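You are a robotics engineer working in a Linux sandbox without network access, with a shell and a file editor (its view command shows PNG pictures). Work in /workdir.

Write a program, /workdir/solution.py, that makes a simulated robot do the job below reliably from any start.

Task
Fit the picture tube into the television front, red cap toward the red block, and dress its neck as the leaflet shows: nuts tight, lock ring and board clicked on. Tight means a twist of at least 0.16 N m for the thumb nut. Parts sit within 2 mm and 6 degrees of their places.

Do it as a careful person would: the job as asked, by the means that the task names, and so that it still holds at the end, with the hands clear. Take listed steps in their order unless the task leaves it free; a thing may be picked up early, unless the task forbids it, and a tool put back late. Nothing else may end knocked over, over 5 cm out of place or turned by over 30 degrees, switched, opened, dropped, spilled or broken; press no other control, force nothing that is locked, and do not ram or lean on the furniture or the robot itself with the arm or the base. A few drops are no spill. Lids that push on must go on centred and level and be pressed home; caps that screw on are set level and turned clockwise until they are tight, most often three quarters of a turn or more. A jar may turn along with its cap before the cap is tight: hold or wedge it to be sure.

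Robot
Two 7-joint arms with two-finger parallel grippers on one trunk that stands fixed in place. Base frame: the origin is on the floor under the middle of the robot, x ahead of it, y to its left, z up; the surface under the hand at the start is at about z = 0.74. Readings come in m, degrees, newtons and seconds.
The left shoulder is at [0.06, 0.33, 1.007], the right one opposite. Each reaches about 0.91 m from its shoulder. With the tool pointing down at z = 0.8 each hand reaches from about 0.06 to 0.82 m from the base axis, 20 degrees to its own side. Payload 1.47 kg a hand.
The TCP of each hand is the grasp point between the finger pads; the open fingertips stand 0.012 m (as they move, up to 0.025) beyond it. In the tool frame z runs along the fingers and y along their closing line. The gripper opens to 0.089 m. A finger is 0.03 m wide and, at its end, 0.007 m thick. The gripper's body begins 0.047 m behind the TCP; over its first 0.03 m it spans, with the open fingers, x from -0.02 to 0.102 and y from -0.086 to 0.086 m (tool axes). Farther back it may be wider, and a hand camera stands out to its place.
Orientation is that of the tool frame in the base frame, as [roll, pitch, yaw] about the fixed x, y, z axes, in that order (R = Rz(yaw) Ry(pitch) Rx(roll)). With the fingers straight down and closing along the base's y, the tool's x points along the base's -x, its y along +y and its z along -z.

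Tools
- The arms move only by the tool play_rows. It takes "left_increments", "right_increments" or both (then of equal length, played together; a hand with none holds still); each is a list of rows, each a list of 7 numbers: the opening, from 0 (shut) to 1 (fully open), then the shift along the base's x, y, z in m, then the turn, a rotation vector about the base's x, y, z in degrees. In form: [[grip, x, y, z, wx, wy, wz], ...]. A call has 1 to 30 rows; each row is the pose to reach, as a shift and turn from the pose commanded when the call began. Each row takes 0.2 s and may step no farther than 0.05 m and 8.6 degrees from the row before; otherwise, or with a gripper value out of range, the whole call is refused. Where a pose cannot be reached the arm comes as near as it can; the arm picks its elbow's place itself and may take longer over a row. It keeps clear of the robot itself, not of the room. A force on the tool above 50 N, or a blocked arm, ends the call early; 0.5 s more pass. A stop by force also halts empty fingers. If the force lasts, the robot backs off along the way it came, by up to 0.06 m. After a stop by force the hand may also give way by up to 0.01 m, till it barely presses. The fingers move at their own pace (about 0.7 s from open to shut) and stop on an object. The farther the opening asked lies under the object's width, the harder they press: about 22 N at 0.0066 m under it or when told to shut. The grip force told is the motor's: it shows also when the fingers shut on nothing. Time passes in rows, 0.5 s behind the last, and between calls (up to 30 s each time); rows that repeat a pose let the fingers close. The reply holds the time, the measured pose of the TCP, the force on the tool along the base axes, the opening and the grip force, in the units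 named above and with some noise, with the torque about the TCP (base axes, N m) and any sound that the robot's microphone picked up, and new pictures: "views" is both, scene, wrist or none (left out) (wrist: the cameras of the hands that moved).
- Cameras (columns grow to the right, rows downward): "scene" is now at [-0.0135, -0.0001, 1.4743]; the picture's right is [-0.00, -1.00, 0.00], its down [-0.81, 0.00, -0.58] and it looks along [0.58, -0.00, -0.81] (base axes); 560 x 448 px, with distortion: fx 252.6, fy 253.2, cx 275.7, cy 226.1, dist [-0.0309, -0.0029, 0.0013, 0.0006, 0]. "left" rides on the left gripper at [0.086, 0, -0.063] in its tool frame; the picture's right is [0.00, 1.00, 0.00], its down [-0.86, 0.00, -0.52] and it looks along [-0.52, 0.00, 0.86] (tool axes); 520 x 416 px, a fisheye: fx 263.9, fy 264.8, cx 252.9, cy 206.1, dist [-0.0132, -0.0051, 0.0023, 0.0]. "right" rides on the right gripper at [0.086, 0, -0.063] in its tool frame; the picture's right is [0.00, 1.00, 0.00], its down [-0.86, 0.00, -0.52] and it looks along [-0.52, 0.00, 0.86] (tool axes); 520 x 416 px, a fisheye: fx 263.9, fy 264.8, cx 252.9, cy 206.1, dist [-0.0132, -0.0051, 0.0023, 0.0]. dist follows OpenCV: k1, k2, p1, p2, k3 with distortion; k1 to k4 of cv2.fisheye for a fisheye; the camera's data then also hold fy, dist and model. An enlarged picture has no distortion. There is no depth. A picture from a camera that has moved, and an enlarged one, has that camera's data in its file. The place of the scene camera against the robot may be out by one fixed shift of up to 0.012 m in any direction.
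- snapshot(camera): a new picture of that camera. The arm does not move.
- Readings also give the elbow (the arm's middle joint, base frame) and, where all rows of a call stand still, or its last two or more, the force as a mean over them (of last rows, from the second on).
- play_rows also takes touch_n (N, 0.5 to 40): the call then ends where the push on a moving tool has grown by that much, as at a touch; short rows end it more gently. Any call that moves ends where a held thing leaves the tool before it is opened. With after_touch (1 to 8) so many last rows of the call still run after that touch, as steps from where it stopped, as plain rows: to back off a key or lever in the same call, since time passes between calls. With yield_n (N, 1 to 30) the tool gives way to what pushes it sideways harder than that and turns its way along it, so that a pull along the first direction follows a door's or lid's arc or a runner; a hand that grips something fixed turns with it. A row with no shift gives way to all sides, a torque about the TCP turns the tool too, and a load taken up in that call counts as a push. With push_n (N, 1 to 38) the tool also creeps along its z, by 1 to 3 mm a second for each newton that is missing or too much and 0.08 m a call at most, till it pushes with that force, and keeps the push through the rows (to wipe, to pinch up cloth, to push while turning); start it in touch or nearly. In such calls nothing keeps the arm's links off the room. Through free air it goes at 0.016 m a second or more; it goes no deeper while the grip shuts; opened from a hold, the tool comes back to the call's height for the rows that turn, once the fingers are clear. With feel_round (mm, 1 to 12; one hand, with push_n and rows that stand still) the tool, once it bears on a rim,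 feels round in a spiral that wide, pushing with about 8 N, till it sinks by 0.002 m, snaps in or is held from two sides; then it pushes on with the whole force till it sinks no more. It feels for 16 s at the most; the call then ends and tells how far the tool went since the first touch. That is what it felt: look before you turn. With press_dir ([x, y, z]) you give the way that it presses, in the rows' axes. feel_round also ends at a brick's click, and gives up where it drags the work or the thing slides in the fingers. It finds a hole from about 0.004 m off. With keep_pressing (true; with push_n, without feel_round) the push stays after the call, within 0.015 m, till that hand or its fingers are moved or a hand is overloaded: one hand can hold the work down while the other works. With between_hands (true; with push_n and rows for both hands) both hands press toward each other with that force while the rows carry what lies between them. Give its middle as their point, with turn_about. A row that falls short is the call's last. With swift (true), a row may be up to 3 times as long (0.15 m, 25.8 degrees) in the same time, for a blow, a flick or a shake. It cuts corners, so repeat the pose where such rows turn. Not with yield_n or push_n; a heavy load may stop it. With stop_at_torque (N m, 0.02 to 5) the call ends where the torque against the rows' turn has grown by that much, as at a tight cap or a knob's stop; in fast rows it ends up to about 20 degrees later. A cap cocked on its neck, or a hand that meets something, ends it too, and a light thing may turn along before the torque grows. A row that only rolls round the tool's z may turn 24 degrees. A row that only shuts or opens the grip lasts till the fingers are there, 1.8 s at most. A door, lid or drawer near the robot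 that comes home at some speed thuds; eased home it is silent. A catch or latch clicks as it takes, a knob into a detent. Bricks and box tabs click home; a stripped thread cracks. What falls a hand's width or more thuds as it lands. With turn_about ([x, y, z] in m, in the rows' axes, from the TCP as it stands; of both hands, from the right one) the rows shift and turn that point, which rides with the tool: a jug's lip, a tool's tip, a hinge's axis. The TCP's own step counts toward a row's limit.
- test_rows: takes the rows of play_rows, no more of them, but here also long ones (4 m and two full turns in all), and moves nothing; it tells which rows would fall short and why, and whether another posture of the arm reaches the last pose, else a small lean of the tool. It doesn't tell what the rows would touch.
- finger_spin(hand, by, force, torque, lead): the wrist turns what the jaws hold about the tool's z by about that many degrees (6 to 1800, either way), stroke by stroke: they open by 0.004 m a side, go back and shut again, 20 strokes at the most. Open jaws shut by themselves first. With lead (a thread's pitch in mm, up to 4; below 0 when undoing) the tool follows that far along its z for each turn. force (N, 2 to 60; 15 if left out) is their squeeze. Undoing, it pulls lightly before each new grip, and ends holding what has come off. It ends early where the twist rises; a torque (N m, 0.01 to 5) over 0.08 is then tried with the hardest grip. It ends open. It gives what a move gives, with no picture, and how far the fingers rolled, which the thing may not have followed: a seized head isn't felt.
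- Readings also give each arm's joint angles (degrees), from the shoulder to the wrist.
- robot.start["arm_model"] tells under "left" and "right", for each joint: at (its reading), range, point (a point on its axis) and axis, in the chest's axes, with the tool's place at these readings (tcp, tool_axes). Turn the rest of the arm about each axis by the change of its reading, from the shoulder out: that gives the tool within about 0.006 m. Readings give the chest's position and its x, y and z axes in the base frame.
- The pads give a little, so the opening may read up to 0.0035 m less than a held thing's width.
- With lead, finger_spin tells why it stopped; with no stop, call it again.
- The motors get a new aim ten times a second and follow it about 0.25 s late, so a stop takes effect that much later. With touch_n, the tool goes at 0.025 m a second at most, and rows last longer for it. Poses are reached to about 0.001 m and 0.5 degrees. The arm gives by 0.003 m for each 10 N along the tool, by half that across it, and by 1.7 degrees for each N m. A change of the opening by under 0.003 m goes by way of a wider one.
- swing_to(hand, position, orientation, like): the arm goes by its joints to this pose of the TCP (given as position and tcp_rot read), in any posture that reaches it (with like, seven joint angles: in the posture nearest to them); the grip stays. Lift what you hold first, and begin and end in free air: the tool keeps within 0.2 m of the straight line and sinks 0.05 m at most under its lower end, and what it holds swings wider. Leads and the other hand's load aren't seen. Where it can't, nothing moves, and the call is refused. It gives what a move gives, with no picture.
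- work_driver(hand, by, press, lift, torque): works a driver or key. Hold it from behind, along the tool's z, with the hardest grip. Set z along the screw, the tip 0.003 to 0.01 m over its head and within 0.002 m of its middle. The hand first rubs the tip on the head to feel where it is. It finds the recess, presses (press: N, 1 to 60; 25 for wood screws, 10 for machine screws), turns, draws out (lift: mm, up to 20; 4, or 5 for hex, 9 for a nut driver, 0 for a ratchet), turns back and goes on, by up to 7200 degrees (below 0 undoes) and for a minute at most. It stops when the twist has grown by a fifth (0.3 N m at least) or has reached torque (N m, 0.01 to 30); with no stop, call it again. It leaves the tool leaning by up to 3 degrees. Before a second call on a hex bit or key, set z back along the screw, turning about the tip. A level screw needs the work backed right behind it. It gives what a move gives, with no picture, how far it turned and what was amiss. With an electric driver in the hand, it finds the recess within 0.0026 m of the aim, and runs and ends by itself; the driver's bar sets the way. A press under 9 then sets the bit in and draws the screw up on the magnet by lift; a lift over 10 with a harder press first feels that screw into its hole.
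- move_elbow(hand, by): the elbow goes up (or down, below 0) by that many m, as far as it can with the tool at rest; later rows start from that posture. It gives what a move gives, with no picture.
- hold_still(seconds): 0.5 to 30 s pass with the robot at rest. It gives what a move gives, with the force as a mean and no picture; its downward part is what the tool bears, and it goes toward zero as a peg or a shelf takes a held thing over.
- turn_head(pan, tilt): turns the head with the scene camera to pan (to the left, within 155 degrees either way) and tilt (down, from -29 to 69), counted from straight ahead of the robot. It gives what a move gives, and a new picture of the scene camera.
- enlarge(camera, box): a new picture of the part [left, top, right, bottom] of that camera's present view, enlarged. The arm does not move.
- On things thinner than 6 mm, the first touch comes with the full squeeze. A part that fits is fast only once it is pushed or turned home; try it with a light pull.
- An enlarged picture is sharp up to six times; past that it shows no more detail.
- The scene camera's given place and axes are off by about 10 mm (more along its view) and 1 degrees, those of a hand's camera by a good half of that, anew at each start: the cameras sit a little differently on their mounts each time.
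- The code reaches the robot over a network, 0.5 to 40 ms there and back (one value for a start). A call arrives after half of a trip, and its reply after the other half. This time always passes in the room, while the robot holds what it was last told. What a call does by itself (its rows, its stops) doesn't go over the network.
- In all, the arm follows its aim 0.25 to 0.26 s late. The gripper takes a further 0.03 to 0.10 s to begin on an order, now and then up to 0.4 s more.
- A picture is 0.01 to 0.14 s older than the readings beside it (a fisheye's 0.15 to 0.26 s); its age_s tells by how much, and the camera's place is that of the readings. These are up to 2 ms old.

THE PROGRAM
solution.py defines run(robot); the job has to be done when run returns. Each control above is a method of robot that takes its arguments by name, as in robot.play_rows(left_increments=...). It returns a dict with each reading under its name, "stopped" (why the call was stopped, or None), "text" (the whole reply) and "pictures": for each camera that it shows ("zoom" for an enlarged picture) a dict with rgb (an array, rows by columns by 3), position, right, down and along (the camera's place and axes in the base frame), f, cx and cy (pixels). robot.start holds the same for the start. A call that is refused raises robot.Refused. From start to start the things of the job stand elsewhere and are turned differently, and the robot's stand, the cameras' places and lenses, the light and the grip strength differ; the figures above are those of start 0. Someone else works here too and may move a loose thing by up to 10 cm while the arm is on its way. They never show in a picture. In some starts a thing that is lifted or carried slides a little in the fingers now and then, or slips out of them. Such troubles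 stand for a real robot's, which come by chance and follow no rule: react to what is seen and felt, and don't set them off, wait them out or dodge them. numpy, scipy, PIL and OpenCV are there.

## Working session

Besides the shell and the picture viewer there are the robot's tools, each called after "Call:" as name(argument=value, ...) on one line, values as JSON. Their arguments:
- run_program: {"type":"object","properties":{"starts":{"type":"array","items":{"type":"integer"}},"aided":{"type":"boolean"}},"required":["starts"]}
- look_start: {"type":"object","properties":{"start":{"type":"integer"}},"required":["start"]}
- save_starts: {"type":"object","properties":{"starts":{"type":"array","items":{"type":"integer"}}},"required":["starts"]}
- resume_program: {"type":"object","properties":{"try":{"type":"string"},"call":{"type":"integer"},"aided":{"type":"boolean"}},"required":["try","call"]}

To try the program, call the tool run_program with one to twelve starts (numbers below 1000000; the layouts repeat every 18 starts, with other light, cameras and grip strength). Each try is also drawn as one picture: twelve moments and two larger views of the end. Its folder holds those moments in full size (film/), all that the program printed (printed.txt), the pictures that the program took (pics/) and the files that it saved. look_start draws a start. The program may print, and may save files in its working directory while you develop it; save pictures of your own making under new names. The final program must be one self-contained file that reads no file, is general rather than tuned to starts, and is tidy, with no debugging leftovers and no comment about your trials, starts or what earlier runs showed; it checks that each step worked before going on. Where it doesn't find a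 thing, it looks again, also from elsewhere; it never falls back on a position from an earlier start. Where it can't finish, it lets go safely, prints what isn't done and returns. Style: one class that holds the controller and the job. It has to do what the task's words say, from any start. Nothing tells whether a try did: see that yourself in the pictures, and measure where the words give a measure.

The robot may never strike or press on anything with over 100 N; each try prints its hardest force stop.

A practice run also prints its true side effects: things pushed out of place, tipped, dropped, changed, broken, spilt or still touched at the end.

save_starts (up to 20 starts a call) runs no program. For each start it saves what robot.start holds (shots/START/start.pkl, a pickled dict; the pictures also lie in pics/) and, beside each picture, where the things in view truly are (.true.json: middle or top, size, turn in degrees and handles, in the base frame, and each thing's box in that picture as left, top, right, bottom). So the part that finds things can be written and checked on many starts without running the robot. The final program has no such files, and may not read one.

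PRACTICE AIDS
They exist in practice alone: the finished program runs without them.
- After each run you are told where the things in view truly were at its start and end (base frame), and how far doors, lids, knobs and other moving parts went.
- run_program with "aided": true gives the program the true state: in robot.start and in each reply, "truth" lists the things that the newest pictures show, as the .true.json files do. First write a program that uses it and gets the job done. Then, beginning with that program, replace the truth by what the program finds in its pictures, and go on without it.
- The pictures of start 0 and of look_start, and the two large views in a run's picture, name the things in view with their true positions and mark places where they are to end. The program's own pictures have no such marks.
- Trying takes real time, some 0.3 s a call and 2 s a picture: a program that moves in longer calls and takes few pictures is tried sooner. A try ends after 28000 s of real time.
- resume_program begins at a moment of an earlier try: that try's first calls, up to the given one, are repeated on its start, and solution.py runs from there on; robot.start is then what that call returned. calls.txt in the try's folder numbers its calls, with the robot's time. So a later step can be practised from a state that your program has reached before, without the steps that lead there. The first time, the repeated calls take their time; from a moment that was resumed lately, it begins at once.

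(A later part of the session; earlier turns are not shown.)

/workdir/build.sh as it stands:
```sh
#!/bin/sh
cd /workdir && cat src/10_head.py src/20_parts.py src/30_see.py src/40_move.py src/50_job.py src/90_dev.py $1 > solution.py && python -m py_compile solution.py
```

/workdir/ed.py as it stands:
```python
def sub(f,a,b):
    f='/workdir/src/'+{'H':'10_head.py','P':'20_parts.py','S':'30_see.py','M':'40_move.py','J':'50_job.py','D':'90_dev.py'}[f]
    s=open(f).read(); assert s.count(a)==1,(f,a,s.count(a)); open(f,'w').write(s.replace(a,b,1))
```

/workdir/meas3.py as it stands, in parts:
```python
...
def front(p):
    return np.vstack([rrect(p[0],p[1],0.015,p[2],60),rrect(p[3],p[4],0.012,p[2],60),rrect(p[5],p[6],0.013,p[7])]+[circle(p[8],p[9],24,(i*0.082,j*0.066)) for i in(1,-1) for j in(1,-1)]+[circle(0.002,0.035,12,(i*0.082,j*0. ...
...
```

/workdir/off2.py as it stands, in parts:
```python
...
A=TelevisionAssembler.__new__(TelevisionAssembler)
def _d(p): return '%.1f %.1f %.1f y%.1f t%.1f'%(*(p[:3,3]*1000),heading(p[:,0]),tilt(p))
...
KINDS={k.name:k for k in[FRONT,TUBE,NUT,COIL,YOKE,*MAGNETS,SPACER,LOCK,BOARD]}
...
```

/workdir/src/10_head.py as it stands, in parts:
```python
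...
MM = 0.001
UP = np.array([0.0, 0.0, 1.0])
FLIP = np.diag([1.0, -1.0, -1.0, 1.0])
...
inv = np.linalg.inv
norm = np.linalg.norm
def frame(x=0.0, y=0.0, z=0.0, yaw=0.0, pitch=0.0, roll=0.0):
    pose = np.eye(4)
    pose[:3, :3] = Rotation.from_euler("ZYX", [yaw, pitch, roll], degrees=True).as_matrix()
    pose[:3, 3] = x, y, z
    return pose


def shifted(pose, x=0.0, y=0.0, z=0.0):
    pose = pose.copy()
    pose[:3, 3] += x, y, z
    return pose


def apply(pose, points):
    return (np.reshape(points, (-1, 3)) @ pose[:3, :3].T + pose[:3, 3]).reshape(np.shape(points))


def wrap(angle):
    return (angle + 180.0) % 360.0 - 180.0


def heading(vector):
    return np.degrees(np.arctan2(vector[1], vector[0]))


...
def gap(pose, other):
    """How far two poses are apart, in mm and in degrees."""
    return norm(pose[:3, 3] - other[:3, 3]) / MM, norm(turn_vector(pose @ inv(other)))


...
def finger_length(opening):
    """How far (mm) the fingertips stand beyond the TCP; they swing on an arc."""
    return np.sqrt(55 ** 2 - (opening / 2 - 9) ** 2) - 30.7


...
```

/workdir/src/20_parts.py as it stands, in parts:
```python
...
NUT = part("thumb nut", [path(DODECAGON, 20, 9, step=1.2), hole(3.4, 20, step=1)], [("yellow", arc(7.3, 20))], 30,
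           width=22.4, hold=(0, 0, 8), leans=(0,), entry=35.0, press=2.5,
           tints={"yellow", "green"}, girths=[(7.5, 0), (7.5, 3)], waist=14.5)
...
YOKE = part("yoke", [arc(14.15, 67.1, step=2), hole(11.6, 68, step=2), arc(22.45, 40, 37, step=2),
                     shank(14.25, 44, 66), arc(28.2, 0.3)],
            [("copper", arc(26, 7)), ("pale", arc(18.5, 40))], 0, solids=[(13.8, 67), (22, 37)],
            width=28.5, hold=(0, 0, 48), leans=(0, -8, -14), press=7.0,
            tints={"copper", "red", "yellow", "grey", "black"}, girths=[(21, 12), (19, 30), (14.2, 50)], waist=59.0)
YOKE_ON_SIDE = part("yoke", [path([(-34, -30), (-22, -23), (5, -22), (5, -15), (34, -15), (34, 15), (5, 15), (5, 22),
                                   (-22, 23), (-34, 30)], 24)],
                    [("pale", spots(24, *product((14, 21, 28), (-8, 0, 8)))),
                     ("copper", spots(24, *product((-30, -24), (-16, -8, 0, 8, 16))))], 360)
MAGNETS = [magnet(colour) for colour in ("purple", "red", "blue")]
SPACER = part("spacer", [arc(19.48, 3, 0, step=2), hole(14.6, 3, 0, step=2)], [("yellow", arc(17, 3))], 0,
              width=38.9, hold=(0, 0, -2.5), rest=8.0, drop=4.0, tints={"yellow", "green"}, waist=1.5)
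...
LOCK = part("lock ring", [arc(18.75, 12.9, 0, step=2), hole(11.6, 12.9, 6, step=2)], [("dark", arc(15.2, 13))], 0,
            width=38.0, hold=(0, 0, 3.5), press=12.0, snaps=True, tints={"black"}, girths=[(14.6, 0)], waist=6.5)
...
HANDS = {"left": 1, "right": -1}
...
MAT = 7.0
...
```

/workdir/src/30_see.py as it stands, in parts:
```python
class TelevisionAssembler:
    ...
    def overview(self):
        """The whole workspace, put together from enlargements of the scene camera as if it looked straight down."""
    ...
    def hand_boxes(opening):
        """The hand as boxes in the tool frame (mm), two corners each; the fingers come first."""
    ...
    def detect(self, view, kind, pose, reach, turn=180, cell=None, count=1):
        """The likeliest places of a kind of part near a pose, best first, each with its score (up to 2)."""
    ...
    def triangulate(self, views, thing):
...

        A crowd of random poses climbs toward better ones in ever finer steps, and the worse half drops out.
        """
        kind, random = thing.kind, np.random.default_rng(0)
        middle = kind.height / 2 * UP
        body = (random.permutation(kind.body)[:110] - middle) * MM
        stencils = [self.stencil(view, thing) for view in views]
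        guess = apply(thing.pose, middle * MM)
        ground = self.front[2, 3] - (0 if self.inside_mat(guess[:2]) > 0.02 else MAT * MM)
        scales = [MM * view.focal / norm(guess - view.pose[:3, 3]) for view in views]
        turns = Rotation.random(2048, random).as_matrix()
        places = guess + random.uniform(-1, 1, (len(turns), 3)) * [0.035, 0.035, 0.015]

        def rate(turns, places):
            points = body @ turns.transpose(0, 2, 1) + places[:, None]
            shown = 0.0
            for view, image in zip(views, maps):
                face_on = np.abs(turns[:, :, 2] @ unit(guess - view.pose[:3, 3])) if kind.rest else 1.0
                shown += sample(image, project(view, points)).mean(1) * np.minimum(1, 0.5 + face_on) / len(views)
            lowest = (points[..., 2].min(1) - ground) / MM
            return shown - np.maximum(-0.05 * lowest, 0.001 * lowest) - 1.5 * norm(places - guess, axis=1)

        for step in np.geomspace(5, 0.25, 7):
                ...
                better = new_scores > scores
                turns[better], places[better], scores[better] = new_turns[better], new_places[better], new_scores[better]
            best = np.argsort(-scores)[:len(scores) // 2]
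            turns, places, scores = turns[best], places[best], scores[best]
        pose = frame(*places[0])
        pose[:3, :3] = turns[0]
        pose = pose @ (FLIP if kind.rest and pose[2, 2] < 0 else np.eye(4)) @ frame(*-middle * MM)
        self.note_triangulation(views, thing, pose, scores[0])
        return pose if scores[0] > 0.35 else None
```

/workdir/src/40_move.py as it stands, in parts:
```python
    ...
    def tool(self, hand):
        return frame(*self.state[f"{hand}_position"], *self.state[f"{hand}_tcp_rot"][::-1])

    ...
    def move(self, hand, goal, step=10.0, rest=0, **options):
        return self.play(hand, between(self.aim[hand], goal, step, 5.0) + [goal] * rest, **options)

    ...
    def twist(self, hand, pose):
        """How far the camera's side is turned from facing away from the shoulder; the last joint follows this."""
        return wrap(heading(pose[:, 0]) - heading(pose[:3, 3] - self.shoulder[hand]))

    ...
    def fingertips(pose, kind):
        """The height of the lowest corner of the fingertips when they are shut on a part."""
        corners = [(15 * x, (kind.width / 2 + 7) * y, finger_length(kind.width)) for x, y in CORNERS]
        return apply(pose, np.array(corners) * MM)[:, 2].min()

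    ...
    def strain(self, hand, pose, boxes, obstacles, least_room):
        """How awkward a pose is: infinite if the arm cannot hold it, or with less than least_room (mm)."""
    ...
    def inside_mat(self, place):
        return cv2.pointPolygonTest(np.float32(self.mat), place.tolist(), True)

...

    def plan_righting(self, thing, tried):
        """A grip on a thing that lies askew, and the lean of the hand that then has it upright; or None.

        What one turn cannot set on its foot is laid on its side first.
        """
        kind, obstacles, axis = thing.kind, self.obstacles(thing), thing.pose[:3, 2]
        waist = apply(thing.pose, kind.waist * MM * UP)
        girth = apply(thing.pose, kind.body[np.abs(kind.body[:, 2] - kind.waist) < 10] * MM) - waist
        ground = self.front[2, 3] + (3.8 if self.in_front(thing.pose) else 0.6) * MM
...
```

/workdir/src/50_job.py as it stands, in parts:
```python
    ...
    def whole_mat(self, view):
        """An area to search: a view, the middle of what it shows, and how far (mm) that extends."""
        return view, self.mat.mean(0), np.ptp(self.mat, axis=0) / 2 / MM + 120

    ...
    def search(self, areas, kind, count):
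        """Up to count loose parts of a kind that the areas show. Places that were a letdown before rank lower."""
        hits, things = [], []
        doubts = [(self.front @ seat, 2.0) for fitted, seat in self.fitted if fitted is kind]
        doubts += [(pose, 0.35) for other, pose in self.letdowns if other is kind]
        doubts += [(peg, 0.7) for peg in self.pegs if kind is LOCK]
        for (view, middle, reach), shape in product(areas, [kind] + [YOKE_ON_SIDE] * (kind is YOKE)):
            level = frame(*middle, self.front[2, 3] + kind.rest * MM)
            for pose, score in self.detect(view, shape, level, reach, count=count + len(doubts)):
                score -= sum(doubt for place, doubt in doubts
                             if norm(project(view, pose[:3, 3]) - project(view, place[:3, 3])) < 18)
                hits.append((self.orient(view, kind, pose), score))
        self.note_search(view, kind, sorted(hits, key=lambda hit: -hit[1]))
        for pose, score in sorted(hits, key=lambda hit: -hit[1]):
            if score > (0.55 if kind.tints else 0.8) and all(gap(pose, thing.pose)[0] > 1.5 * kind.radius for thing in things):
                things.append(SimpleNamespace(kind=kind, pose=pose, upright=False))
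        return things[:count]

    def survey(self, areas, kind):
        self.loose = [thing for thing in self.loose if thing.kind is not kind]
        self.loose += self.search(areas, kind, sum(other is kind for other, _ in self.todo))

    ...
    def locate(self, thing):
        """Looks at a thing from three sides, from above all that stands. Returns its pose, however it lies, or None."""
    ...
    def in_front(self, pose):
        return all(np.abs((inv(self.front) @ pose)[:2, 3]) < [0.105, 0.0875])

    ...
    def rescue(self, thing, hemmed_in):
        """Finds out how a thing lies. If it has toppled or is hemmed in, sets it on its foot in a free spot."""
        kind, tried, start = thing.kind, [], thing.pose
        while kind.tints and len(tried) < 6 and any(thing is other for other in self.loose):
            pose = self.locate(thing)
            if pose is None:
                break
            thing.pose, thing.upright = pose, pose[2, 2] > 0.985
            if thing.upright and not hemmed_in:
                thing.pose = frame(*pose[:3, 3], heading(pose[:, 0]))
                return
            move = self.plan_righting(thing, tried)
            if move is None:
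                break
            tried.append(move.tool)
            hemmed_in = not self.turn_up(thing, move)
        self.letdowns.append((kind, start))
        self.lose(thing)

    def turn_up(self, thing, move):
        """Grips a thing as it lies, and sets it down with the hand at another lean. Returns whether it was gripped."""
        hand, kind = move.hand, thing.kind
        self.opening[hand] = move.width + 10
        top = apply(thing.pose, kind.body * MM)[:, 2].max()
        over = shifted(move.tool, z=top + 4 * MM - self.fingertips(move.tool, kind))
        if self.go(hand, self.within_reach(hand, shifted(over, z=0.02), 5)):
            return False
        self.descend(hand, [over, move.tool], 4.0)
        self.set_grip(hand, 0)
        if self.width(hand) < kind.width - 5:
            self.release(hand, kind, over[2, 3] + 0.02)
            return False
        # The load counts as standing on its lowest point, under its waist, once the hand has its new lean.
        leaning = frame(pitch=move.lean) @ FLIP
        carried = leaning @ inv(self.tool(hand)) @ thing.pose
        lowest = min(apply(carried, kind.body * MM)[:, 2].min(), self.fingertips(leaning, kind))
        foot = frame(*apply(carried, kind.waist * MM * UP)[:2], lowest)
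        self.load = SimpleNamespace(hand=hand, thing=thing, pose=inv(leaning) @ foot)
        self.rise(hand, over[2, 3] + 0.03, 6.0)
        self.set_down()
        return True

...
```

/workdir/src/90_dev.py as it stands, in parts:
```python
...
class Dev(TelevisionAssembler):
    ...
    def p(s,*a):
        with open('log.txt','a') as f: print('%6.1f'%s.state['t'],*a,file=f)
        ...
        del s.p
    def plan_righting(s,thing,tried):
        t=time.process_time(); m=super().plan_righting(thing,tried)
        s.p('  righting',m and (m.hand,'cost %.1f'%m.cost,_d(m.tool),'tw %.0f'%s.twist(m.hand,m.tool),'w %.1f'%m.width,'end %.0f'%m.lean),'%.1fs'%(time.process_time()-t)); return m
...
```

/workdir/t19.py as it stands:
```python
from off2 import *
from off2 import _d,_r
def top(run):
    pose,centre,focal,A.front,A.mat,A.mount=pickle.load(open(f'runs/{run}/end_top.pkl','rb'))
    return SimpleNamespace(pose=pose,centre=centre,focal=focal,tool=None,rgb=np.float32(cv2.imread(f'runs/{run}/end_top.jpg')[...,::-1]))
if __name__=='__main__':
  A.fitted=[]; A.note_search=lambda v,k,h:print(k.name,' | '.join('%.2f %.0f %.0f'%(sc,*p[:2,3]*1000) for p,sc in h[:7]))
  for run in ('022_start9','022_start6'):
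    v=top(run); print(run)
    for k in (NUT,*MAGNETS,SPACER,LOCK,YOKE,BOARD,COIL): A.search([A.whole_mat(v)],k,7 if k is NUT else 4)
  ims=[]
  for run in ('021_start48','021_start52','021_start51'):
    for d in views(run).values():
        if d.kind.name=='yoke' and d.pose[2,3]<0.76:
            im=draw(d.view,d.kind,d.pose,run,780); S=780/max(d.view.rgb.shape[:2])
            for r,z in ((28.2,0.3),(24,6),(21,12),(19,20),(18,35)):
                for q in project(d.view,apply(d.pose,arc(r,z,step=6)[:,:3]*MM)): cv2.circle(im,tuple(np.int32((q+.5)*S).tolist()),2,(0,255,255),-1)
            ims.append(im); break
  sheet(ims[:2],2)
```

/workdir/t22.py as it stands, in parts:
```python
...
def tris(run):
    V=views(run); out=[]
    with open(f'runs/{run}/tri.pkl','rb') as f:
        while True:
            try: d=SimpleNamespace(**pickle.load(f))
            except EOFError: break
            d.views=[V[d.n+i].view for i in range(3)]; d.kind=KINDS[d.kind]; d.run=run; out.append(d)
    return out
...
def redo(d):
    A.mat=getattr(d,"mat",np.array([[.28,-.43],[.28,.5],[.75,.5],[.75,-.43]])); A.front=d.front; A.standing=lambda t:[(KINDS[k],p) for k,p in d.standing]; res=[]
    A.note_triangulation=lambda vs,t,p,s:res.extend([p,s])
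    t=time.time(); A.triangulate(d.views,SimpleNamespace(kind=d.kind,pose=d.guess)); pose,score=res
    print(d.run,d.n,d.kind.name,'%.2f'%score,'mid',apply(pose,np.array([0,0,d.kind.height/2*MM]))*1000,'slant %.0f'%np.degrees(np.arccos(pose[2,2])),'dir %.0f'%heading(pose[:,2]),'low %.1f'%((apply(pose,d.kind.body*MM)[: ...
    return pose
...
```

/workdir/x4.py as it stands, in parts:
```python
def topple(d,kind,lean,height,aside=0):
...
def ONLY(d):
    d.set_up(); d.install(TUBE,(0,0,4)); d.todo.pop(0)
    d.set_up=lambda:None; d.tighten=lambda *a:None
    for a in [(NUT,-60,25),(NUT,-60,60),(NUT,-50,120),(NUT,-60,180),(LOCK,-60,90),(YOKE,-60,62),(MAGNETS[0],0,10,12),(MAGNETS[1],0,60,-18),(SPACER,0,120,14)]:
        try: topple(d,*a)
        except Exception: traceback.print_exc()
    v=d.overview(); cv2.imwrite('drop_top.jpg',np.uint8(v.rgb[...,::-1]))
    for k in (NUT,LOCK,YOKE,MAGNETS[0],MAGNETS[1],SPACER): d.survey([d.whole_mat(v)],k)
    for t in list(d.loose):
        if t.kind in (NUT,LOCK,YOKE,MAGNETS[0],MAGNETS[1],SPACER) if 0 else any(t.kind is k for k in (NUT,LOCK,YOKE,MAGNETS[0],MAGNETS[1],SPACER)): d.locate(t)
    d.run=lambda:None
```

```bash
cd /workdir && python - <<'EOF'
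from t19 import *
from off2 import _d
v=top('022_start9'); A.fitted=[];A.letdowns=[];A.pegs=[];A.note_search=lambda *a:0
for run in ('023_start3','023_start12'):
    v.rgb=np.float32(cv2.imread(f'runs/{run}/drop_top.jpg')[...,::-1]); t=time.time()
    print([('%.2f'%s,_d(p)) for p,s in A.detect(v,YOKE_ON_SIDE,frame(.5,0,.747),(300,550),count=3)],time.time()-t)
import glob
for f in glob.glob('runs/02[0-3]*/top_1[0-9].jpg')+glob.glob('runs/02[0-3]*/top_[0-9].jpg'):
    v.rgb=np.float32(cv2.imread(f)[...,::-1]); print(f,[['%.2f %.0f %.0f'%(s,*p[:2,3]*1000) for p,s in A.detect(v,k,frame(.5,0,.747),(300,550),count=2)] for k in (YOKE,YOKE_ON_SIDE)])
EOF
```

```text
[('1.30', '539.5 -219.0 747.0 y-133.2 t0.0'), ('0.81', '440.8 414.6 747.0 y75.6 t0.0'), ('0.80', '390.5 35.9 747.0 y86.4 t0.0')] 3.8638815879821777
[('1.07', '435.4 -21.5 747.0 y-54.0 t0.0'), ('0.78', '485.6 86.1 747.0 y90.0 t0.0'), ('0.77', '570.0 145.4 747.0 y3.6 t0.0')] 4.289228439331055
runs/021_start51/top_13.jpg [['1.22 555 -146', '0.69 788 -61'], ['1.23 548 -147', '0.71 509 -11']]
runs/020_start43/top_14.jpg [['1.09 315 -63', '0.71 517 108'], ['0.83 464 422', '0.75 331 -63']]
runs/020_start46/top_15.jpg [['1.28 670 -113', '0.72 623 135'], ['1.24 665 -113', '0.72 346 -75']]
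runs/021_start64/top_15.jpg [['1.23 711 -110', '0.74 660 143'], ['1.21 703 -109', '0.72 374 -179']]
runs/022_start6/top_14.jpg [['1.20 288 -69', '0.72 517 135'], ['0.77 251 -108', '0.73 304 -72']]
runs/021_start48/top_13.jpg [['1.16 437 -35', '0.74 612 163'], ['0.92 428 -32', '0.70 525 165']]
runs/023_start3/top_13.jpg [['1.11 525 -212', '0.72 780 -179'], ['1.20 520 -208', '0.75 426 416']]
runs/023_start12/top_13.jpg [['1.11 410 -57', '0.73 574 140'], ['0.90 403 -61', '0.74 495 138']]
runs/022_start9/top_13.jpg [['1.15 274 -75', '0.75 794 -104'], ['0.76 423 384', '0.74 362 43']]
runs/021_start52/top_15.jpg [['1.12 550 -115', '0.71 747 -149'], ['1.19 543 -111', '0.74 459 504']]
```

```bash
cd /workdir && cat > t24.py <<'EOF'
from t22 import *
A.shoulder={h:np.array([.06,.33*s,1.007]) for h,s in HANDS.items()}
for run,mat in (('023_start3',[[.275,-.43],[.275,.47],[.62,.47],[.62,-.43]]),('023_start12',[[.35,-.39],[.35,.52],[.72,.52],[.72,-.39]])):
  for d in tris(run):
    if d.kind is YOKE:
        d.pose={'023_start3':frame(.534,-.206,.770,-133+180)@frame(pitch=-98.6)@frame(z=-.034),'023_start12':frame(.43,-.021,.770,-54+180)@frame(pitch=-98.6)@frame(z=-.034)}[run]
    d.mat=np.array(mat)
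    pose=d.pose if d.kind is YOKE else redo(d)
    A.mat=d.mat;A.front=d.front; A.standing=lambda t:[(KINDS[k],p) for k,p in d.standing]
    t=time.time(); m=A.plan_righting(SimpleNamespace(kind=d.kind,pose=pose),[])
    print('      ->',d.kind.name,m and (m.hand,'cost %.1f'%m.cost,_d(m.tool),'lean %.0f'%(-np.degrees(np.arcsin(m.tool[2,0]))),'tw %.0f'%A.twist(m.hand,m.tool),'w %.1f'%m.width,'end %.0f'%m.lean,(apply(inv(m.tool),apply(pose,d.kind.waist*MM*UP))/MM).round(1)),'%.1fs'%(time.time()-t))
EOF
python t24.py
```

```text
023_start3 31 thumb nut 0.92 mid [330.71 278.   758.56] slant 92 dir -90 low -0.2 1.8sTraceback (most recent call last):
  File "/workdir/t24.py", line 11, in <module>
    print('      ->',d.kind.name,m and (m.hand,'cost %.1f'%m.cost,_d(m.tool),'lean %.0f'%(-np.degrees(np.arcsin(m.tool[2,0]))),'tw %.0f'%A.twist(m.hand,m.tool),'w %.1f'%m.width,'end %.0f'%m.lean,(apply(inv(m.tool),apply(pose,d.kind.waist*MM*UP))/MM).round(1)),'%.1fs'%(time.time()-t))
                                                                  ^^
NameError: name '_d' is not defined. Did you mean: 'd'?
```

```bash
cd /workdir && sed -i '1a from off2 import _d' t24.py && python t24.py
```

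```text
023_start3 31 thumb nut 0.92 mid [330.71 278.   758.56] slant 92 dir -90 low -0.2 1.8s
      -> thumb nut ('left', 'cost 3.1', '330.7 265.4 776.2 y-90.0 t30.0', 'lean 30', 'tw -77', 'w 22.6', 'end -62', array([ 1.9, -0. , 19.5])) 0.0s
023_start3 34 thumb nut 0.88 mid [299.58 205.65 758.73] slant 93 dir 42 low -0.0 1.8s
      -> thumb nut ('left', 'cost 3.6', '309.1 213.9 776.2 y40.0 t30.0', 'lean 30', 'tw 65', 'w 22.8', 'end -62', array([ 1.8, -0. , 19.4])) 0.1s
023_start3 37 thumb nut 0.86 mid [434.79 310.33 758.38] slant 90 dir 160 low -0.1 1.8s
      -> thumb nut ('left', 'cost 12.5', '430.6 311.9 774.6 y-20.0 t0.0', 'lean -0', 'tw -17', 'w 22.7', 'end 0', array([ 0. ,  0. , 16.2])) 0.0s
023_start3 40 thumb nut 0.91 mid [341.8 336.  758.7] slant 92 dir -48 low 0.2 1.8s
      -> thumb nut ('left', 'cost 7.2', '347.8 329.1 776.2 y-50.0 t30.0', 'lean 30', 'tw -50', 'w 22.7', 'end -62', array([ 4.8,  0. , 17.6])) 0.3s
023_start3 43 lock ring 0.97 mid [ 337.43 -459.2   747.12] slant 1 dir 149 low -6.6 1.8s
      -> lock ring None 2.4s
      -> yoke ('right', 'cost 13.2', '517.1 -224.1 782.3 y50.0 t0.0', 'lean -0', 'tw 37', 'w 29.3', 'end 9', array([ 0.,  0., 16.])) 0.1s
023_start3 49 purple ring 0.95 mid [ 340.03 -240.12  756.25] slant 1 dir -173 low 7.3 1.9s
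      -> purple ring ('right', 'cost 1.5', '337.5 -243.2 770.9 y50.0 t0.0', 'lean -0', 'tw 33', 'w 44.7', 'end 1', array([ 4. ,  0. , 14.7])) 1.5s
023_start3 52 purple ring 0.96 mid [ 427.2  -305.9   755.08] slant 15 dir 25 low 0.0 1.9s
      -> purple ring ('right', 'cost 4.6', '427.2 -305.9 774.2 y20.0 t0.0', 'lean -0', 'tw 16', 'w 40.9', 'end -15', array([ 0. ,  0. , 19.1])) 1.2s
023_start3 55 red ring 0.96 mid [ 339.94 -310.23  756.89] slant 1 dir -147 low 7.8 1.9s
      -> red ring ('right', 'cost 1.7', '342.5 -313.3 771.5 y-50.0 t0.0', 'lean -0', 'tw -53', 'w 45.2', 'end 0', array([-4. ,  0. , 14.6])) 1.6s
023_start3 58 red ring 0.97 mid [ 405.79 -179.78  754.29] slant 16 dir -136 low 0.0 1.8s
      -> red ring ('right', 'cost 5.0', '405.8 -179.8 770.8 y50.0 t0.0', 'lean -0', 'tw 27', 'w 53.3', 'end 16', array([ 0. ,  0. , 16.5])) 1.6s
023_start3 61 spacer 0.98 mid [ 425.55 -235.58  755.56] slant 20 dir 25 low 0.4 1.8s
      -> spacer None 2.9s
023_start12 28 thumb nut 0.97 mid [450.13 249.18 758.52] slant 92 dir -120 low -0.1 1.6s
      -> thumb nut ('left', 'cost 3.3', '443.8 238.3 776.2 y-120.0 t30.0', 'lean 30', 'tw -107', 'w 22.6', 'end -62', array([ 1.9,  0. , 19.5])) 0.1s
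023_start12 31 thumb nut 0.95 mid [455.17 334.89 758.44] slant 91 dir 73 low -0.0 1.6s
      -> thumb nut ('left', 'cost 4.3', '457.9 347.2 776.2 y80.0 t30.0', 'lean 30', 'tw 78', 'w 23.6', 'end -61', array([ 1.9,  0. , 19.5])) 0.1s
023_start12 34 thumb nut 0.96 mid [456.24 301.91 758.32] slant 89 dir 105 low -0.0 1.6s
      -> thumb nut ('left', 'cost 7.6', '454.3 310.8 776.2 y100.0 t30.0', 'lean 30', 'tw 103', 'w 23.3', 'end -59', array([ 4.9,  0. , 17.8])) 0.1s
023_start12 37 thumb nut 0.96 mid [465.38 438.95 758.92] slant 94 dir -24 low -0.2 1.6s
      -> thumb nut ('left', 'cost 4.0', '477.1 434.4 776.2 y-20.0 t30.0', 'lean 30', 'tw -34', 'w 23.4', 'end -62', array([ 1.8,  0. , 19.3])) 0.1s
023_start12 40 lock ring 0.99 mid [ 370.23 -362.06  752.25] slant 171 dir -93 low -4.3 1.7s
      -> lock ring ('right', 'cost 16.4', '370.2 -363.2 774.2 y-90.0 t15.0', 'lean 15', 'tw -84', 'w 37.6', 'end -62', array([ 4.6, -0. , 21.5])) 0.3s
      -> yoke ('left', 'cost 6.1', '451.0 -48.7 783.6 y-50.0 t30.0', 'lean 30', 'tw -6', 'w 29.6', 'end -62', array([-0.,  0., 20.])) 0.2s
023_start12 46 purple ring 0.96 mid [ 440.31 -190.    757.17] slant 3 dir -124 low 7.7 1.8s
      -> purple ring ('right', 'cost 1.5', '442.9 -186.9 771.8 y50.0 t0.0', 'lean -0', 'tw 30', 'w 44.6', 'end 3', array([-4. ,  0. , 14.7])) 1.4s
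023_start12 49 purple ring 0.96 mid [ 527.3  -234.62  753.24] slant 13 dir 58 low 0.1 1.8s
      -> purple ring ('right', 'cost 5.2', '525.9 -238.4 770.8 y70.0 t0.0', 'lean -0', 'tw 59', 'w 53.1', 'end -13', array([ 4. ,  0. , 17.6])) 1.0s
023_start12 52 red ring 0.98 mid [ 515.12 -119.88  757.  ] slant 3 dir 144 low 7.3 1.8s
      -> red ring ('left', 'cost 0.9', '512.1 -117.3 772.1 y-40.0 t0.0', 'lean -0', 'tw 5', 'w 40.9', 'end 3', array([ 4. , -0. , 15.1])) 2.8s
023_start12 55 red ring 0.99 mid [ 418.36 -238.53  753.31] slant 13 dir 136 low 0.1 1.8s
      -> red ring ('left', 'cost 8.3', '418.4 -238.5 770.8 y-70.0 t0.0', 'lean -0', 'tw -12', 'w 54.8', 'end 12', array([ 0. ,  0. , 17.5])) 1.6s
023_start12 58 spacer 0.99 mid [ 532.2  -173.92  754.35] slant 17 dir 46 low 0.1 1.8s
      -> spacer ('right', 'cost 5.1', '532.2 -173.9 771.0 y50.0 t0.0', 'lean -0', 'tw 32', 'w 39.0', 'end -17', array([ 0. ,  0. , 16.6])) 2.2s
```

```bash
cd /workdir && cat > e.py <<'EOF'
from ed import sub
s=open('src/40_move.py').read()
s=s[:s.index('    def plan_righting(')]+'''    def footing(self, thing, tool, lean):
        """The spot that a thing gripped askew would stand on once the hand has that lean, in the tool frame.

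        Also returns how far (mm) it would fall there, because the fingertips touch down first.
        """
        kind, leaning = thing.kind, frame(pitch=lean) @ FLIP
        carried = leaning @ inv(tool) @ thing.pose
        lowest = apply(carried, kind.body * MM)[:, 2].min()
        fall = max(0.0, lowest - self.fingertips(leaning, kind))
        return inv(leaning) @ frame(*apply(carried, kind.waist * MM * UP)[:2], lowest - fall), fall / MM

    def plan_righting(self, thing, tried, least_room):
        """A grip on a thing that lies askew, and the lean of the hand that then has it upright; or None.

        What one turn cannot set on its foot is laid on its side first.
        """
        kind, obstacles, axis = thing.kind, self.obstacles(thing), thing.pose[:3, 2]
        body, waist = apply(thing.pose, kind.body * MM), apply(thing.pose, kind.waist * MM * UP)
        girth = body[np.abs(kind.body[:, 2] - kind.waist) < 10] - waist
        off_mat = body[:, 2].min() < self.front[2, 3] - MAT / 2 * MM
        ground = self.front[2, 3] + (0.6 + 3.2 * self.in_front(thing.pose) - MAT * off_mat) * MM
        best = SimpleNamespace(cost=np.inf)
        for lean, yaw in product((0, 15, 30, -15, -30), range(0, 360, 10)):
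            stand = frame(*waist, yaw, lean) @ FLIP
            x, skew, z = axis @ stand[:3, :3]
            wanted = wrap(heading((-z, -x)) + np.array([0, 90, -90]))
            ends = np.clip(wanted, -62, 30)
            shortfall = np.abs(wanted - ends) / (12 if kind.rest else 4)
            efforts = np.where(shortfall < 4, shortfall + np.abs(ends) / 60 + [0, 15, 15], np.inf)
            width, end = 2 * np.abs(girth @ stand[:3, 1]).max() / MM, ends[efforts.argmin()]
            effort = (efforts.min() + 10 * abs(skew) + abs(lean) / 30 + (width - kind.width) / 6
                      + sum(5 for other in tried if gap(stand, other)[1] < 15))
            if abs(skew) > 0.18 or effort > best.cost:
                continue
            boxes = np.vstack([self.hand_boxes(width), self.hand_boxes(width + 10)])
            for aside, depth in product((0, -4, 4, -8, 8), (8, 5, 3, 1)):
                tool = stand @ frame(aside * MM, 0, (depth - finger_length(width)) * MM)
                tool = shifted(tool, z=max(0.0, ground - self.fingertips(tool, kind)))
                across, _, beyond = apply(inv(tool), waist) / MM
                overlap = finger_length(width) - beyond
                cost = effort + (across / 7) ** 2 + 5 / max(overlap + 1, 0.1) + self.footing(thing, tool, end)[1] / 4
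                for hand in HANDS:
                    total = cost + self.strain(hand, tool, boxes, obstacles, least_room) if cost < best.cost else np.inf
                    if total < best.cost and overlap > 0:
                        best = SimpleNamespace(cost=total, hand=hand, tool=tool, width=width, lean=end)
        return best if best.cost < np.inf else None
'''
open('src/40_move.py','w').write(s)
sub('J','''        # The load counts as standing on its lowest point, under its waist, once the hand has its new lean.
        leaning = frame(pitch=move.lean) @ FLIP
        carried = leaning @ inv(self.tool(hand)) @ thing.pose
        lowest = min(apply(carried, kind.body * MM)[:, 2].min(), self.fingertips(leaning, kind))
        foot = frame(*apply(carried, kind.waist * MM * UP)[:2], lowest)
        self.load = SimpleNamespace(hand=hand, thing=thing, pose=inv(leaning) @ foot)
''','''        self.load = SimpleNamespace(hand=hand, thing=thing, pose=self.footing(thing, self.tool(hand), move.lean)[0])
''')
sub('J','move = self.plan_righting(thing, tried)','move = self.plan_righting(thing, tried, 0.5) or self.plan_righting(thing, tried, -6)')
sub('J','(pose, 0.35) for other','(pose, 0.25) for other')
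sub('D','''def plan_righting(s,thing,tried):
        t=time.process_time(); m=super().plan_righting(thing,tried)''','''def plan_righting(s,thing,tried,lr):
        t=time.process_time(); m=super().plan_righting(thing,tried,lr)''')
sub('S','''        ground = self.front[2, 3] - (0 if self.inside_mat(guess[:2]) > 0.02 else MAT * MM)
''','')
sub('S','''            lowest = (points[..., 2].min(1) - ground) / MM
            return shown - np.maximum(-0.05 * lowest, 0.001 * lowest) - 1.5 * norm(places - guess, axis=1)
''','''            lowest = (points[..., 2].min(1) - self.front[2, 3]) / MM
            afloat = np.minimum(np.minimum(abs(lowest), abs(lowest + MAT)), 2) + 10 * np.maximum(0, -MAT - lowest)
            return shown - 0.005 * afloat - 1.5 * norm(places - guess, axis=1)
''')
sub('S','scores[0] > 0.35','scores[0] > 0.48')
EOF
python e.py; sed -i 's/m=A.plan_righting(SimpleNamespace(kind=d.kind,pose=pose),\[\])/th=SimpleNamespace(kind=d.kind,pose=pose); m=A.plan_righting(th,[],.5) or A.plan_righting(th,[],-6)/' t24.py; python t24.py
```

```text
023_start3 31 thumb nut 0.92 mid [330.76 278.05 758.21] slant 94 dir -90 low -0.7 1.8s
      -> thumb nut ('left', 'cost 3.9', '330.8 262.9 776.3 y-90.0 t30.0', 'lean 30', 'tw -76', 'w 22.6', 'end -62', array([-0. , -0. , 21.3])) 0.0s
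023_start3 34 thumb nut 0.89 mid [299.6  205.72 758.51] slant 95 dir 41 low -0.5 2.0s
      -> thumb nut ('left', 'cost 4.2', '310.4 214.8 776.2 y40.0 t30.0', 'lean 30', 'tw 65', 'w 22.4', 'end -62', array([ 0.7, -0. , 20.4])) 0.0s
023_start3 37 thumb nut 0.88 mid [434.72 310.11 758.01] slant 90 dir 160 low -0.3 2.0s
      -> thumb nut ('right', 'cost 6.7', '421.0 313.3 776.2 y170.0 t30.0', 'lean 30', 'tw 109', 'w 23.9', 'end -60', array([ 0.8,  0. , 20.6])) 0.1s
023_start3 40 thumb nut 0.91 mid [341.87 335.94 758.69] slant 94 dir -48 low -0.2 1.9s
      -> thumb nut ('left', 'cost 8.9', '350.1 326.4 776.2 y-50.0 t30.0', 'lean 30', 'tw -49', 'w 22.7', 'end -62', array([ 1.9,  0. , 19.5])) 0.3s
023_start3 43 lock ring 0.96 mid [ 337.01 -459.8   747.48] slant 3 dir 116 low -7.0 1.9s
      -> lock ring ('right', 'cost 0.8', '337.0 -459.8 766.0 y-60.0 t0.0', 'lean -0', 'tw -35', 'w 37.5', 'end 3', array([-0. ,  0. , 18.4])) 0.4s
      -> yoke ('right', 'cost 16.4', '517.1 -224.1 782.3 y50.0 t0.0', 'lean -0', 'tw 37', 'w 29.3', 'end 9', array([ 0.,  0., 16.])) 0.1s
023_start3 49 purple ring 0.95 mid [ 340.05 -240.17  756.78] slant 3 dir -124 low 7.2 1.8s
      -> purple ring ('right', 'cost 2.9', '337.5 -243.2 776.4 y50.0 t0.0', 'lean -0', 'tw 33', 'w 44.8', 'end 3', array([ 4. ,  0. , 19.6])) 1.6s
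023_start3 52 purple ring 0.96 mid [ 427.1  -305.87  754.97] slant 15 dir 23 low -0.1 1.9s
      -> purple ring ('right', 'cost 5.9', '432.0 -304.1 774.4 y20.0 t15.0', 'lean 15', 'tw 16', 'w 40.9', 'end 0', array([-0. ,  0. , 20.1])) 2.1s
023_start3 55 red ring 0.96 mid [ 339.86 -310.11  756.7 ] slant 1 dir 173 low 7.5 1.9s
      -> red ring ('right', 'cost 2.9', '342.4 -313.2 776.3 y-50.0 t0.0', 'lean -0', 'tw -53', 'w 44.9', 'end 1', array([-4. , -0. , 19.6])) 1.7s
023_start3 58 red ring 0.97 mid [ 405.56 -179.85  754.57] slant 18 dir -133 low -0.2 1.9s
      -> red ring ('right', 'cost 6.9', '402.8 -182.1 773.9 y40.0 t15.0', 'lean -15', 'tw 17', 'w 50.6', 'end 3', array([-1.5,  0. , 19.6])) 3.1s
023_start3 61 spacer 0.98 mid [ 425.41 -235.65  755.47] slant 21 dir 21 low 0.0 1.9s
      -> spacer ('right', 'cost 7.8', '430.3 -233.9 775.1 y20.0 t15.0', 'lean 15', 'tw 5', 'w 39.0', 'end -6', array([ 0. ,  0. , 20.3])) 7.8s
023_start12 28 thumb nut 0.96 mid [450.15 249.25 758.24] slant 92 dir -119 low -0.5 1.6s
      -> thumb nut ('left', 'cost 4.0', '442.6 236.1 776.5 y-120.0 t30.0', 'lean 30', 'tw -106', 'w 22.9', 'end -62', array([ 0. ,  0. , 21.2])) 0.1s
023_start12 31 thumb nut 0.95 mid [455.27 334.82 758.34] slant 91 dir 73 low -0.3 1.6s
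      -> thumb nut ('left', 'cost 4.7', '458.3 348.6 776.2 y80.0 t30.0', 'lean 30', 'tw 77', 'w 23.8', 'end -61', array([ 0.7,  0. , 20.4])) 0.1s
023_start12 34 thumb nut 0.97 mid [456.19 302.06 757.75] slant 87 dir 104 low -0.7 1.6s
      -> thumb nut ('left', 'cost 8.4', '453.7 314.4 776.2 y100.0 t30.0', 'lean 30', 'tw 102', 'w 23.4', 'end -57', array([ 2.1,  0. , 19.8])) 0.2s
023_start12 37 thumb nut 0.97 mid [465.46 438.78 758.47] slant 93 dir -23 low -0.5 1.6s
      -> thumb nut ('left', 'cost 4.2', '478.6 433.7 776.2 y-20.0 t30.0', 'lean 30', 'tw -34', 'w 23.3', 'end -62', array([ 0.7,  0. , 20.4])) 0.1s
023_start12 40 lock ring 1.00 mid [ 370.38 -361.96  753.67] slant 180 dir -122 low 0.0 1.7s
      -> lock ring ('right', 'cost 19.6', '374.8 -358.3 775.4 y40.0 t30.0', 'lean 30', 'tw 45', 'w 37.5', 'end -60', array([ 5.9,  0. , 21.8])) 0.8s
      -> yoke ('left', 'cost 6.3', '451.3 -49.0 784.4 y-50.0 t30.0', 'lean 30', 'tw -6', 'w 29.6', 'end -62', array([-0.,  0., 21.])) 0.3s
023_start12 46 purple ring 0.96 mid [ 440.28 -190.12  756.92] slant 1 dir -153 low 7.7 1.7s
      -> purple ring ('right', 'cost 2.9', '442.8 -187.1 776.5 y50.0 t0.0', 'lean -0', 'tw 30', 'w 45.0', 'end 1', array([-4. ,  0. , 19.6])) 1.6s
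023_start12 49 purple ring 0.96 mid [ 527.46 -234.74  753.35] slant 14 dir 66 low -0.1 1.9s
      -> purple ring ('right', 'cost 7.1', '527.8 -233.9 773.9 y70.0 t15.0', 'lean 15', 'tw 58', 'w 53.0', 'end 1', array([ 4.4,  0. , 20.1])) 2.0s
023_start12 52 red ring 0.98 mid [ 515.27 -119.85  757.2 ] slant 2 dir 159 low 7.8 1.8s
      -> red ring ('left', 'cost 2.1', '512.2 -117.3 777.3 y-40.0 t0.0', 'lean -0', 'tw 5', 'w 40.9', 'end 2', array([ 4. ,  0. , 20.1])) 2.3s
023_start12 55 red ring 0.99 mid [ 418.33 -238.5   753.28] slant 14 dir 136 low -0.2 1.8s
      -> red ring ('left', 'cost 9.7', '418.3 -238.5 770.8 y-70.0 t0.0', 'lean -0', 'tw -12', 'w 54.7', 'end 13', array([ 0. ,  0. , 17.5])) 3.1s
023_start12 58 spacer 0.99 mid [ 532.27 -173.84  754.41] slant 18 dir 44 low 0.0 1.9s
      -> spacer ('right', 'cost 6.6', '535.3 -170.2 774.1 y50.0 t15.0', 'lean 15', 'tw 31', 'w 39.0', 'end -2', array([ 0.5,  0. , 20.2])) 4.2s
```

```bash
cd /workdir && python - <<'EOF'
s=open('x4.py').read()
s=s[:s.index('    for a in [')]+'''    for a in [(NUT,-60,25),(NUT,-50,120),(LOCK,-60,90),(YOKE,-60,62),(MAGNETS[0],0,10,12),(MAGNETS[1],0,60,-18),(SPACER,0,120,14)]:
        try: topple(d,*a)
        except Exception: traceback.print_exc()
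    try:
        t=[t for t in d.loose if t.kind is NUT and hasattr(t,'done')][0]; p=d.locate(t)
        if abs(p[2,2])<0.3:
            t.pose=p@frame(z=0.029)@FLIP; m=d.plan_righting(t,[],0.5); t.pose=p; d.turn_up(t,m); d.p('INVERTED?')
    except Exception: traceback.print_exc()
    v=d.overview(); cv2.imwrite('drop_top.jpg',np.uint8(v.rgb[...,::-1]))
    d.loose=[t for t in d.loose if not any(t.kind is k for k in (NUT,YOKE,SPACER,LOCK))]
    for k in (NUT,YOKE,SPACER,LOCK): d.survey([d.whole_mat(v)],k)
'''
open('x4.py','w').write(s)
EOF
./build.sh x4.py
```

```text
(no output)
```

Call:
run_program(starts=[0,17])

```text
start 0: the program ran to its end; ended at 1402 s after 597 calls; force stops 0; side effects: none; picture: runs/024_start0/film.png
truly, at the start (base frame, m): television front middle [0.448, 0.053, 0.764], turned 86.0 degrees; picture tube middle [0.477, 0.294, 0.839], turned -89.0 degrees; degaussing coil middle [0.567, -0.338, 0.755], turned -153.0 degrees; deflection yoke middle [0.517, -0.2, 0.781], turned 149.0 degrees; purple magnet ring middle [0.338, -0.223, 0.756], turned 1.0 degrees; purple magnet ring middle [0.413, -0.292, 0.756], turned 1.0 degrees; red magnet ring middle [0.412, -0.152, 0.756], turned 1.0 degrees; red magnet ring middle [0.338, -0.293, 0.756], turned 1.0 degrees; blue magnet ring middle [0.414, -0.362, 0.756], turned 1.0 degrees; blue magnet ring middle [0.337, -0.153, 0.756], turned 1.0 degrees; spacer ring middle [0.413, -0.222, 0.756], turned -89.0 degrees; thumb nut middle [0.349, 0.373, 0.757], turned 25.0 degrees; thumb nut middle [0.332, 0.322, 0.757], turned -89.0 degrees; thumb nut middle [0.333, 0.262, 0.757], turned -89.0 degrees; thumb nut middle [0.333, 0.202, 0.757], turned -89.0 degrees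; lock ring middle [0.329, -0.374, 0.753], turned 170.0 degrees
truly, at the end (base frame, m): television front middle [0.447, 0.052, 0.764], turned 86.0 degrees; picture tube middle [0.445, 0.052, 0.843], turned 86.0 degrees; degaussing coil middle [0.442, 0.053, 0.789], turned 85.0 degrees; deflection yoke middle [0.445, 0.053, 0.859], turned -19.0 degrees; purple magnet ring middle [0.445, 0.053, 0.869], turned 75.0 degrees; purple magnet ring middle [0.445, 0.052, 0.866], turned 75.0 degrees; red magnet ring middle [0.393, -0.154, 0.754], turned -5.0 degrees; red magnet ring middle [0.338, -0.293, 0.756], turned 1.0 degrees; blue magnet ring middle [0.414, -0.362, 0.756], turned 1.0 degrees; blue magnet ring middle [0.337, -0.153, 0.756], turned 1.0 degrees; spacer ring middle [0.45, -0.196, 0.748], turned -12.0 degrees; thumb nut middle [0.519, 0.129, 0.789], turned 11.0 degrees; thumb nut middle [0.375, -0.025, 0.789], turned -110.0 degrees; thumb nut middle [0.387, 0.139, 0.789], turned -49.0 degrees; thumb nut middle [0.506, -0.034, 0.789], turned -107.0 degrees; lock ring middle [0.394, -0.386, 0.76], turned 129.0 degrees
Stopped: the purple ring cannot be picked up. Not done: purple ring, red ring, red ring, blue ring, blue ring, spacer, lock ring, board.

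start 17: the program ran to its end; ended at 1628 s after 666 calls; force stops 0; side effects: none; picture: runs/024_start17/film.png
truly, at the start (base frame, m): television front middle [0.507, 0.169, 0.764], turned -90.0 degrees; picture tube middle [0.527, 0.429, 0.839], turned -90.0 degrees; degaussing coil middle [0.646, -0.24, 0.753], turned 86.0 degrees; deflection yoke middle [0.553, -0.009, 0.781], turned 28.0 degrees; purple magnet ring middle [0.382, -0.085, 0.756], turned 0.0 degrees; purple magnet ring middle [0.457, -0.156, 0.756], turned 0.0 degrees; red magnet ring middle [0.457, -0.016, 0.756], turned 0.0 degrees; red magnet ring middle [0.382, -0.155, 0.756], turned 0.0 degrees; blue magnet ring middle [0.457, -0.226, 0.756], turned 0.0 degrees; blue magnet ring middle [0.382, -0.015, 0.756], turned 0.0 degrees; spacer ring middle [0.457, -0.086, 0.756], turned -90.0 degrees; thumb nut middle [0.382, 0.52, 0.757], turned -90.0 degrees; thumb nut middle [0.382, 0.46, 0.757], turned -90.0 degrees; thumb nut middle [0.382, 0.4, 0.757], turned -90.0 degrees; thumb nut middle [0.363, 0.344, 0.757], turned -142.0 degrees; lock ring middle [0.382, -0.225, 0.753], turned -90.0 degrees
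truly, at the end (base frame, m): television front middle [0.507, 0.17, 0.764], turned -90.0 degrees; picture tube middle [0.507, 0.17, 0.843], turned -90.0 degrees; degaussing coil middle [0.51, 0.171, 0.789], turned -91.0 degrees; deflection yoke middle [0.507, 0.17, 0.859], turned -61.0 degrees; purple magnet ring middle [0.507, 0.171, 0.866], turned -90.0 degrees; purple magnet ring middle [0.507, 0.17, 0.869], turned 90.0 degrees; red magnet ring middle [0.507, 0.171, 0.875], turned 90.0 degrees; red magnet ring middle [0.507, 0.171, 0.872], turned 90.0 degrees; blue magnet ring middle [0.507, 0.171, 0.878], turned 90.0 degrees; blue magnet ring middle [0.507, 0.17, 0.881], turned 90.0 degrees; spacer ring middle [0.507, 0.17, 0.884], turned -97.0 degrees; thumb nut middle [0.441, 0.252, 0.789], turned -135.0 degrees; thumb nut middle [0.573, 0.088, 0.789], turned -165.0 degrees; thumb nut middle [0.441, 0.088, 0.789], turned -167.0 degrees; thumb nut middle [0.573, 0.252, 0.789], turned -168.0 degrees; lock ring middle [0.507, 0.17, 0.894], turned -60.0 degrees
```

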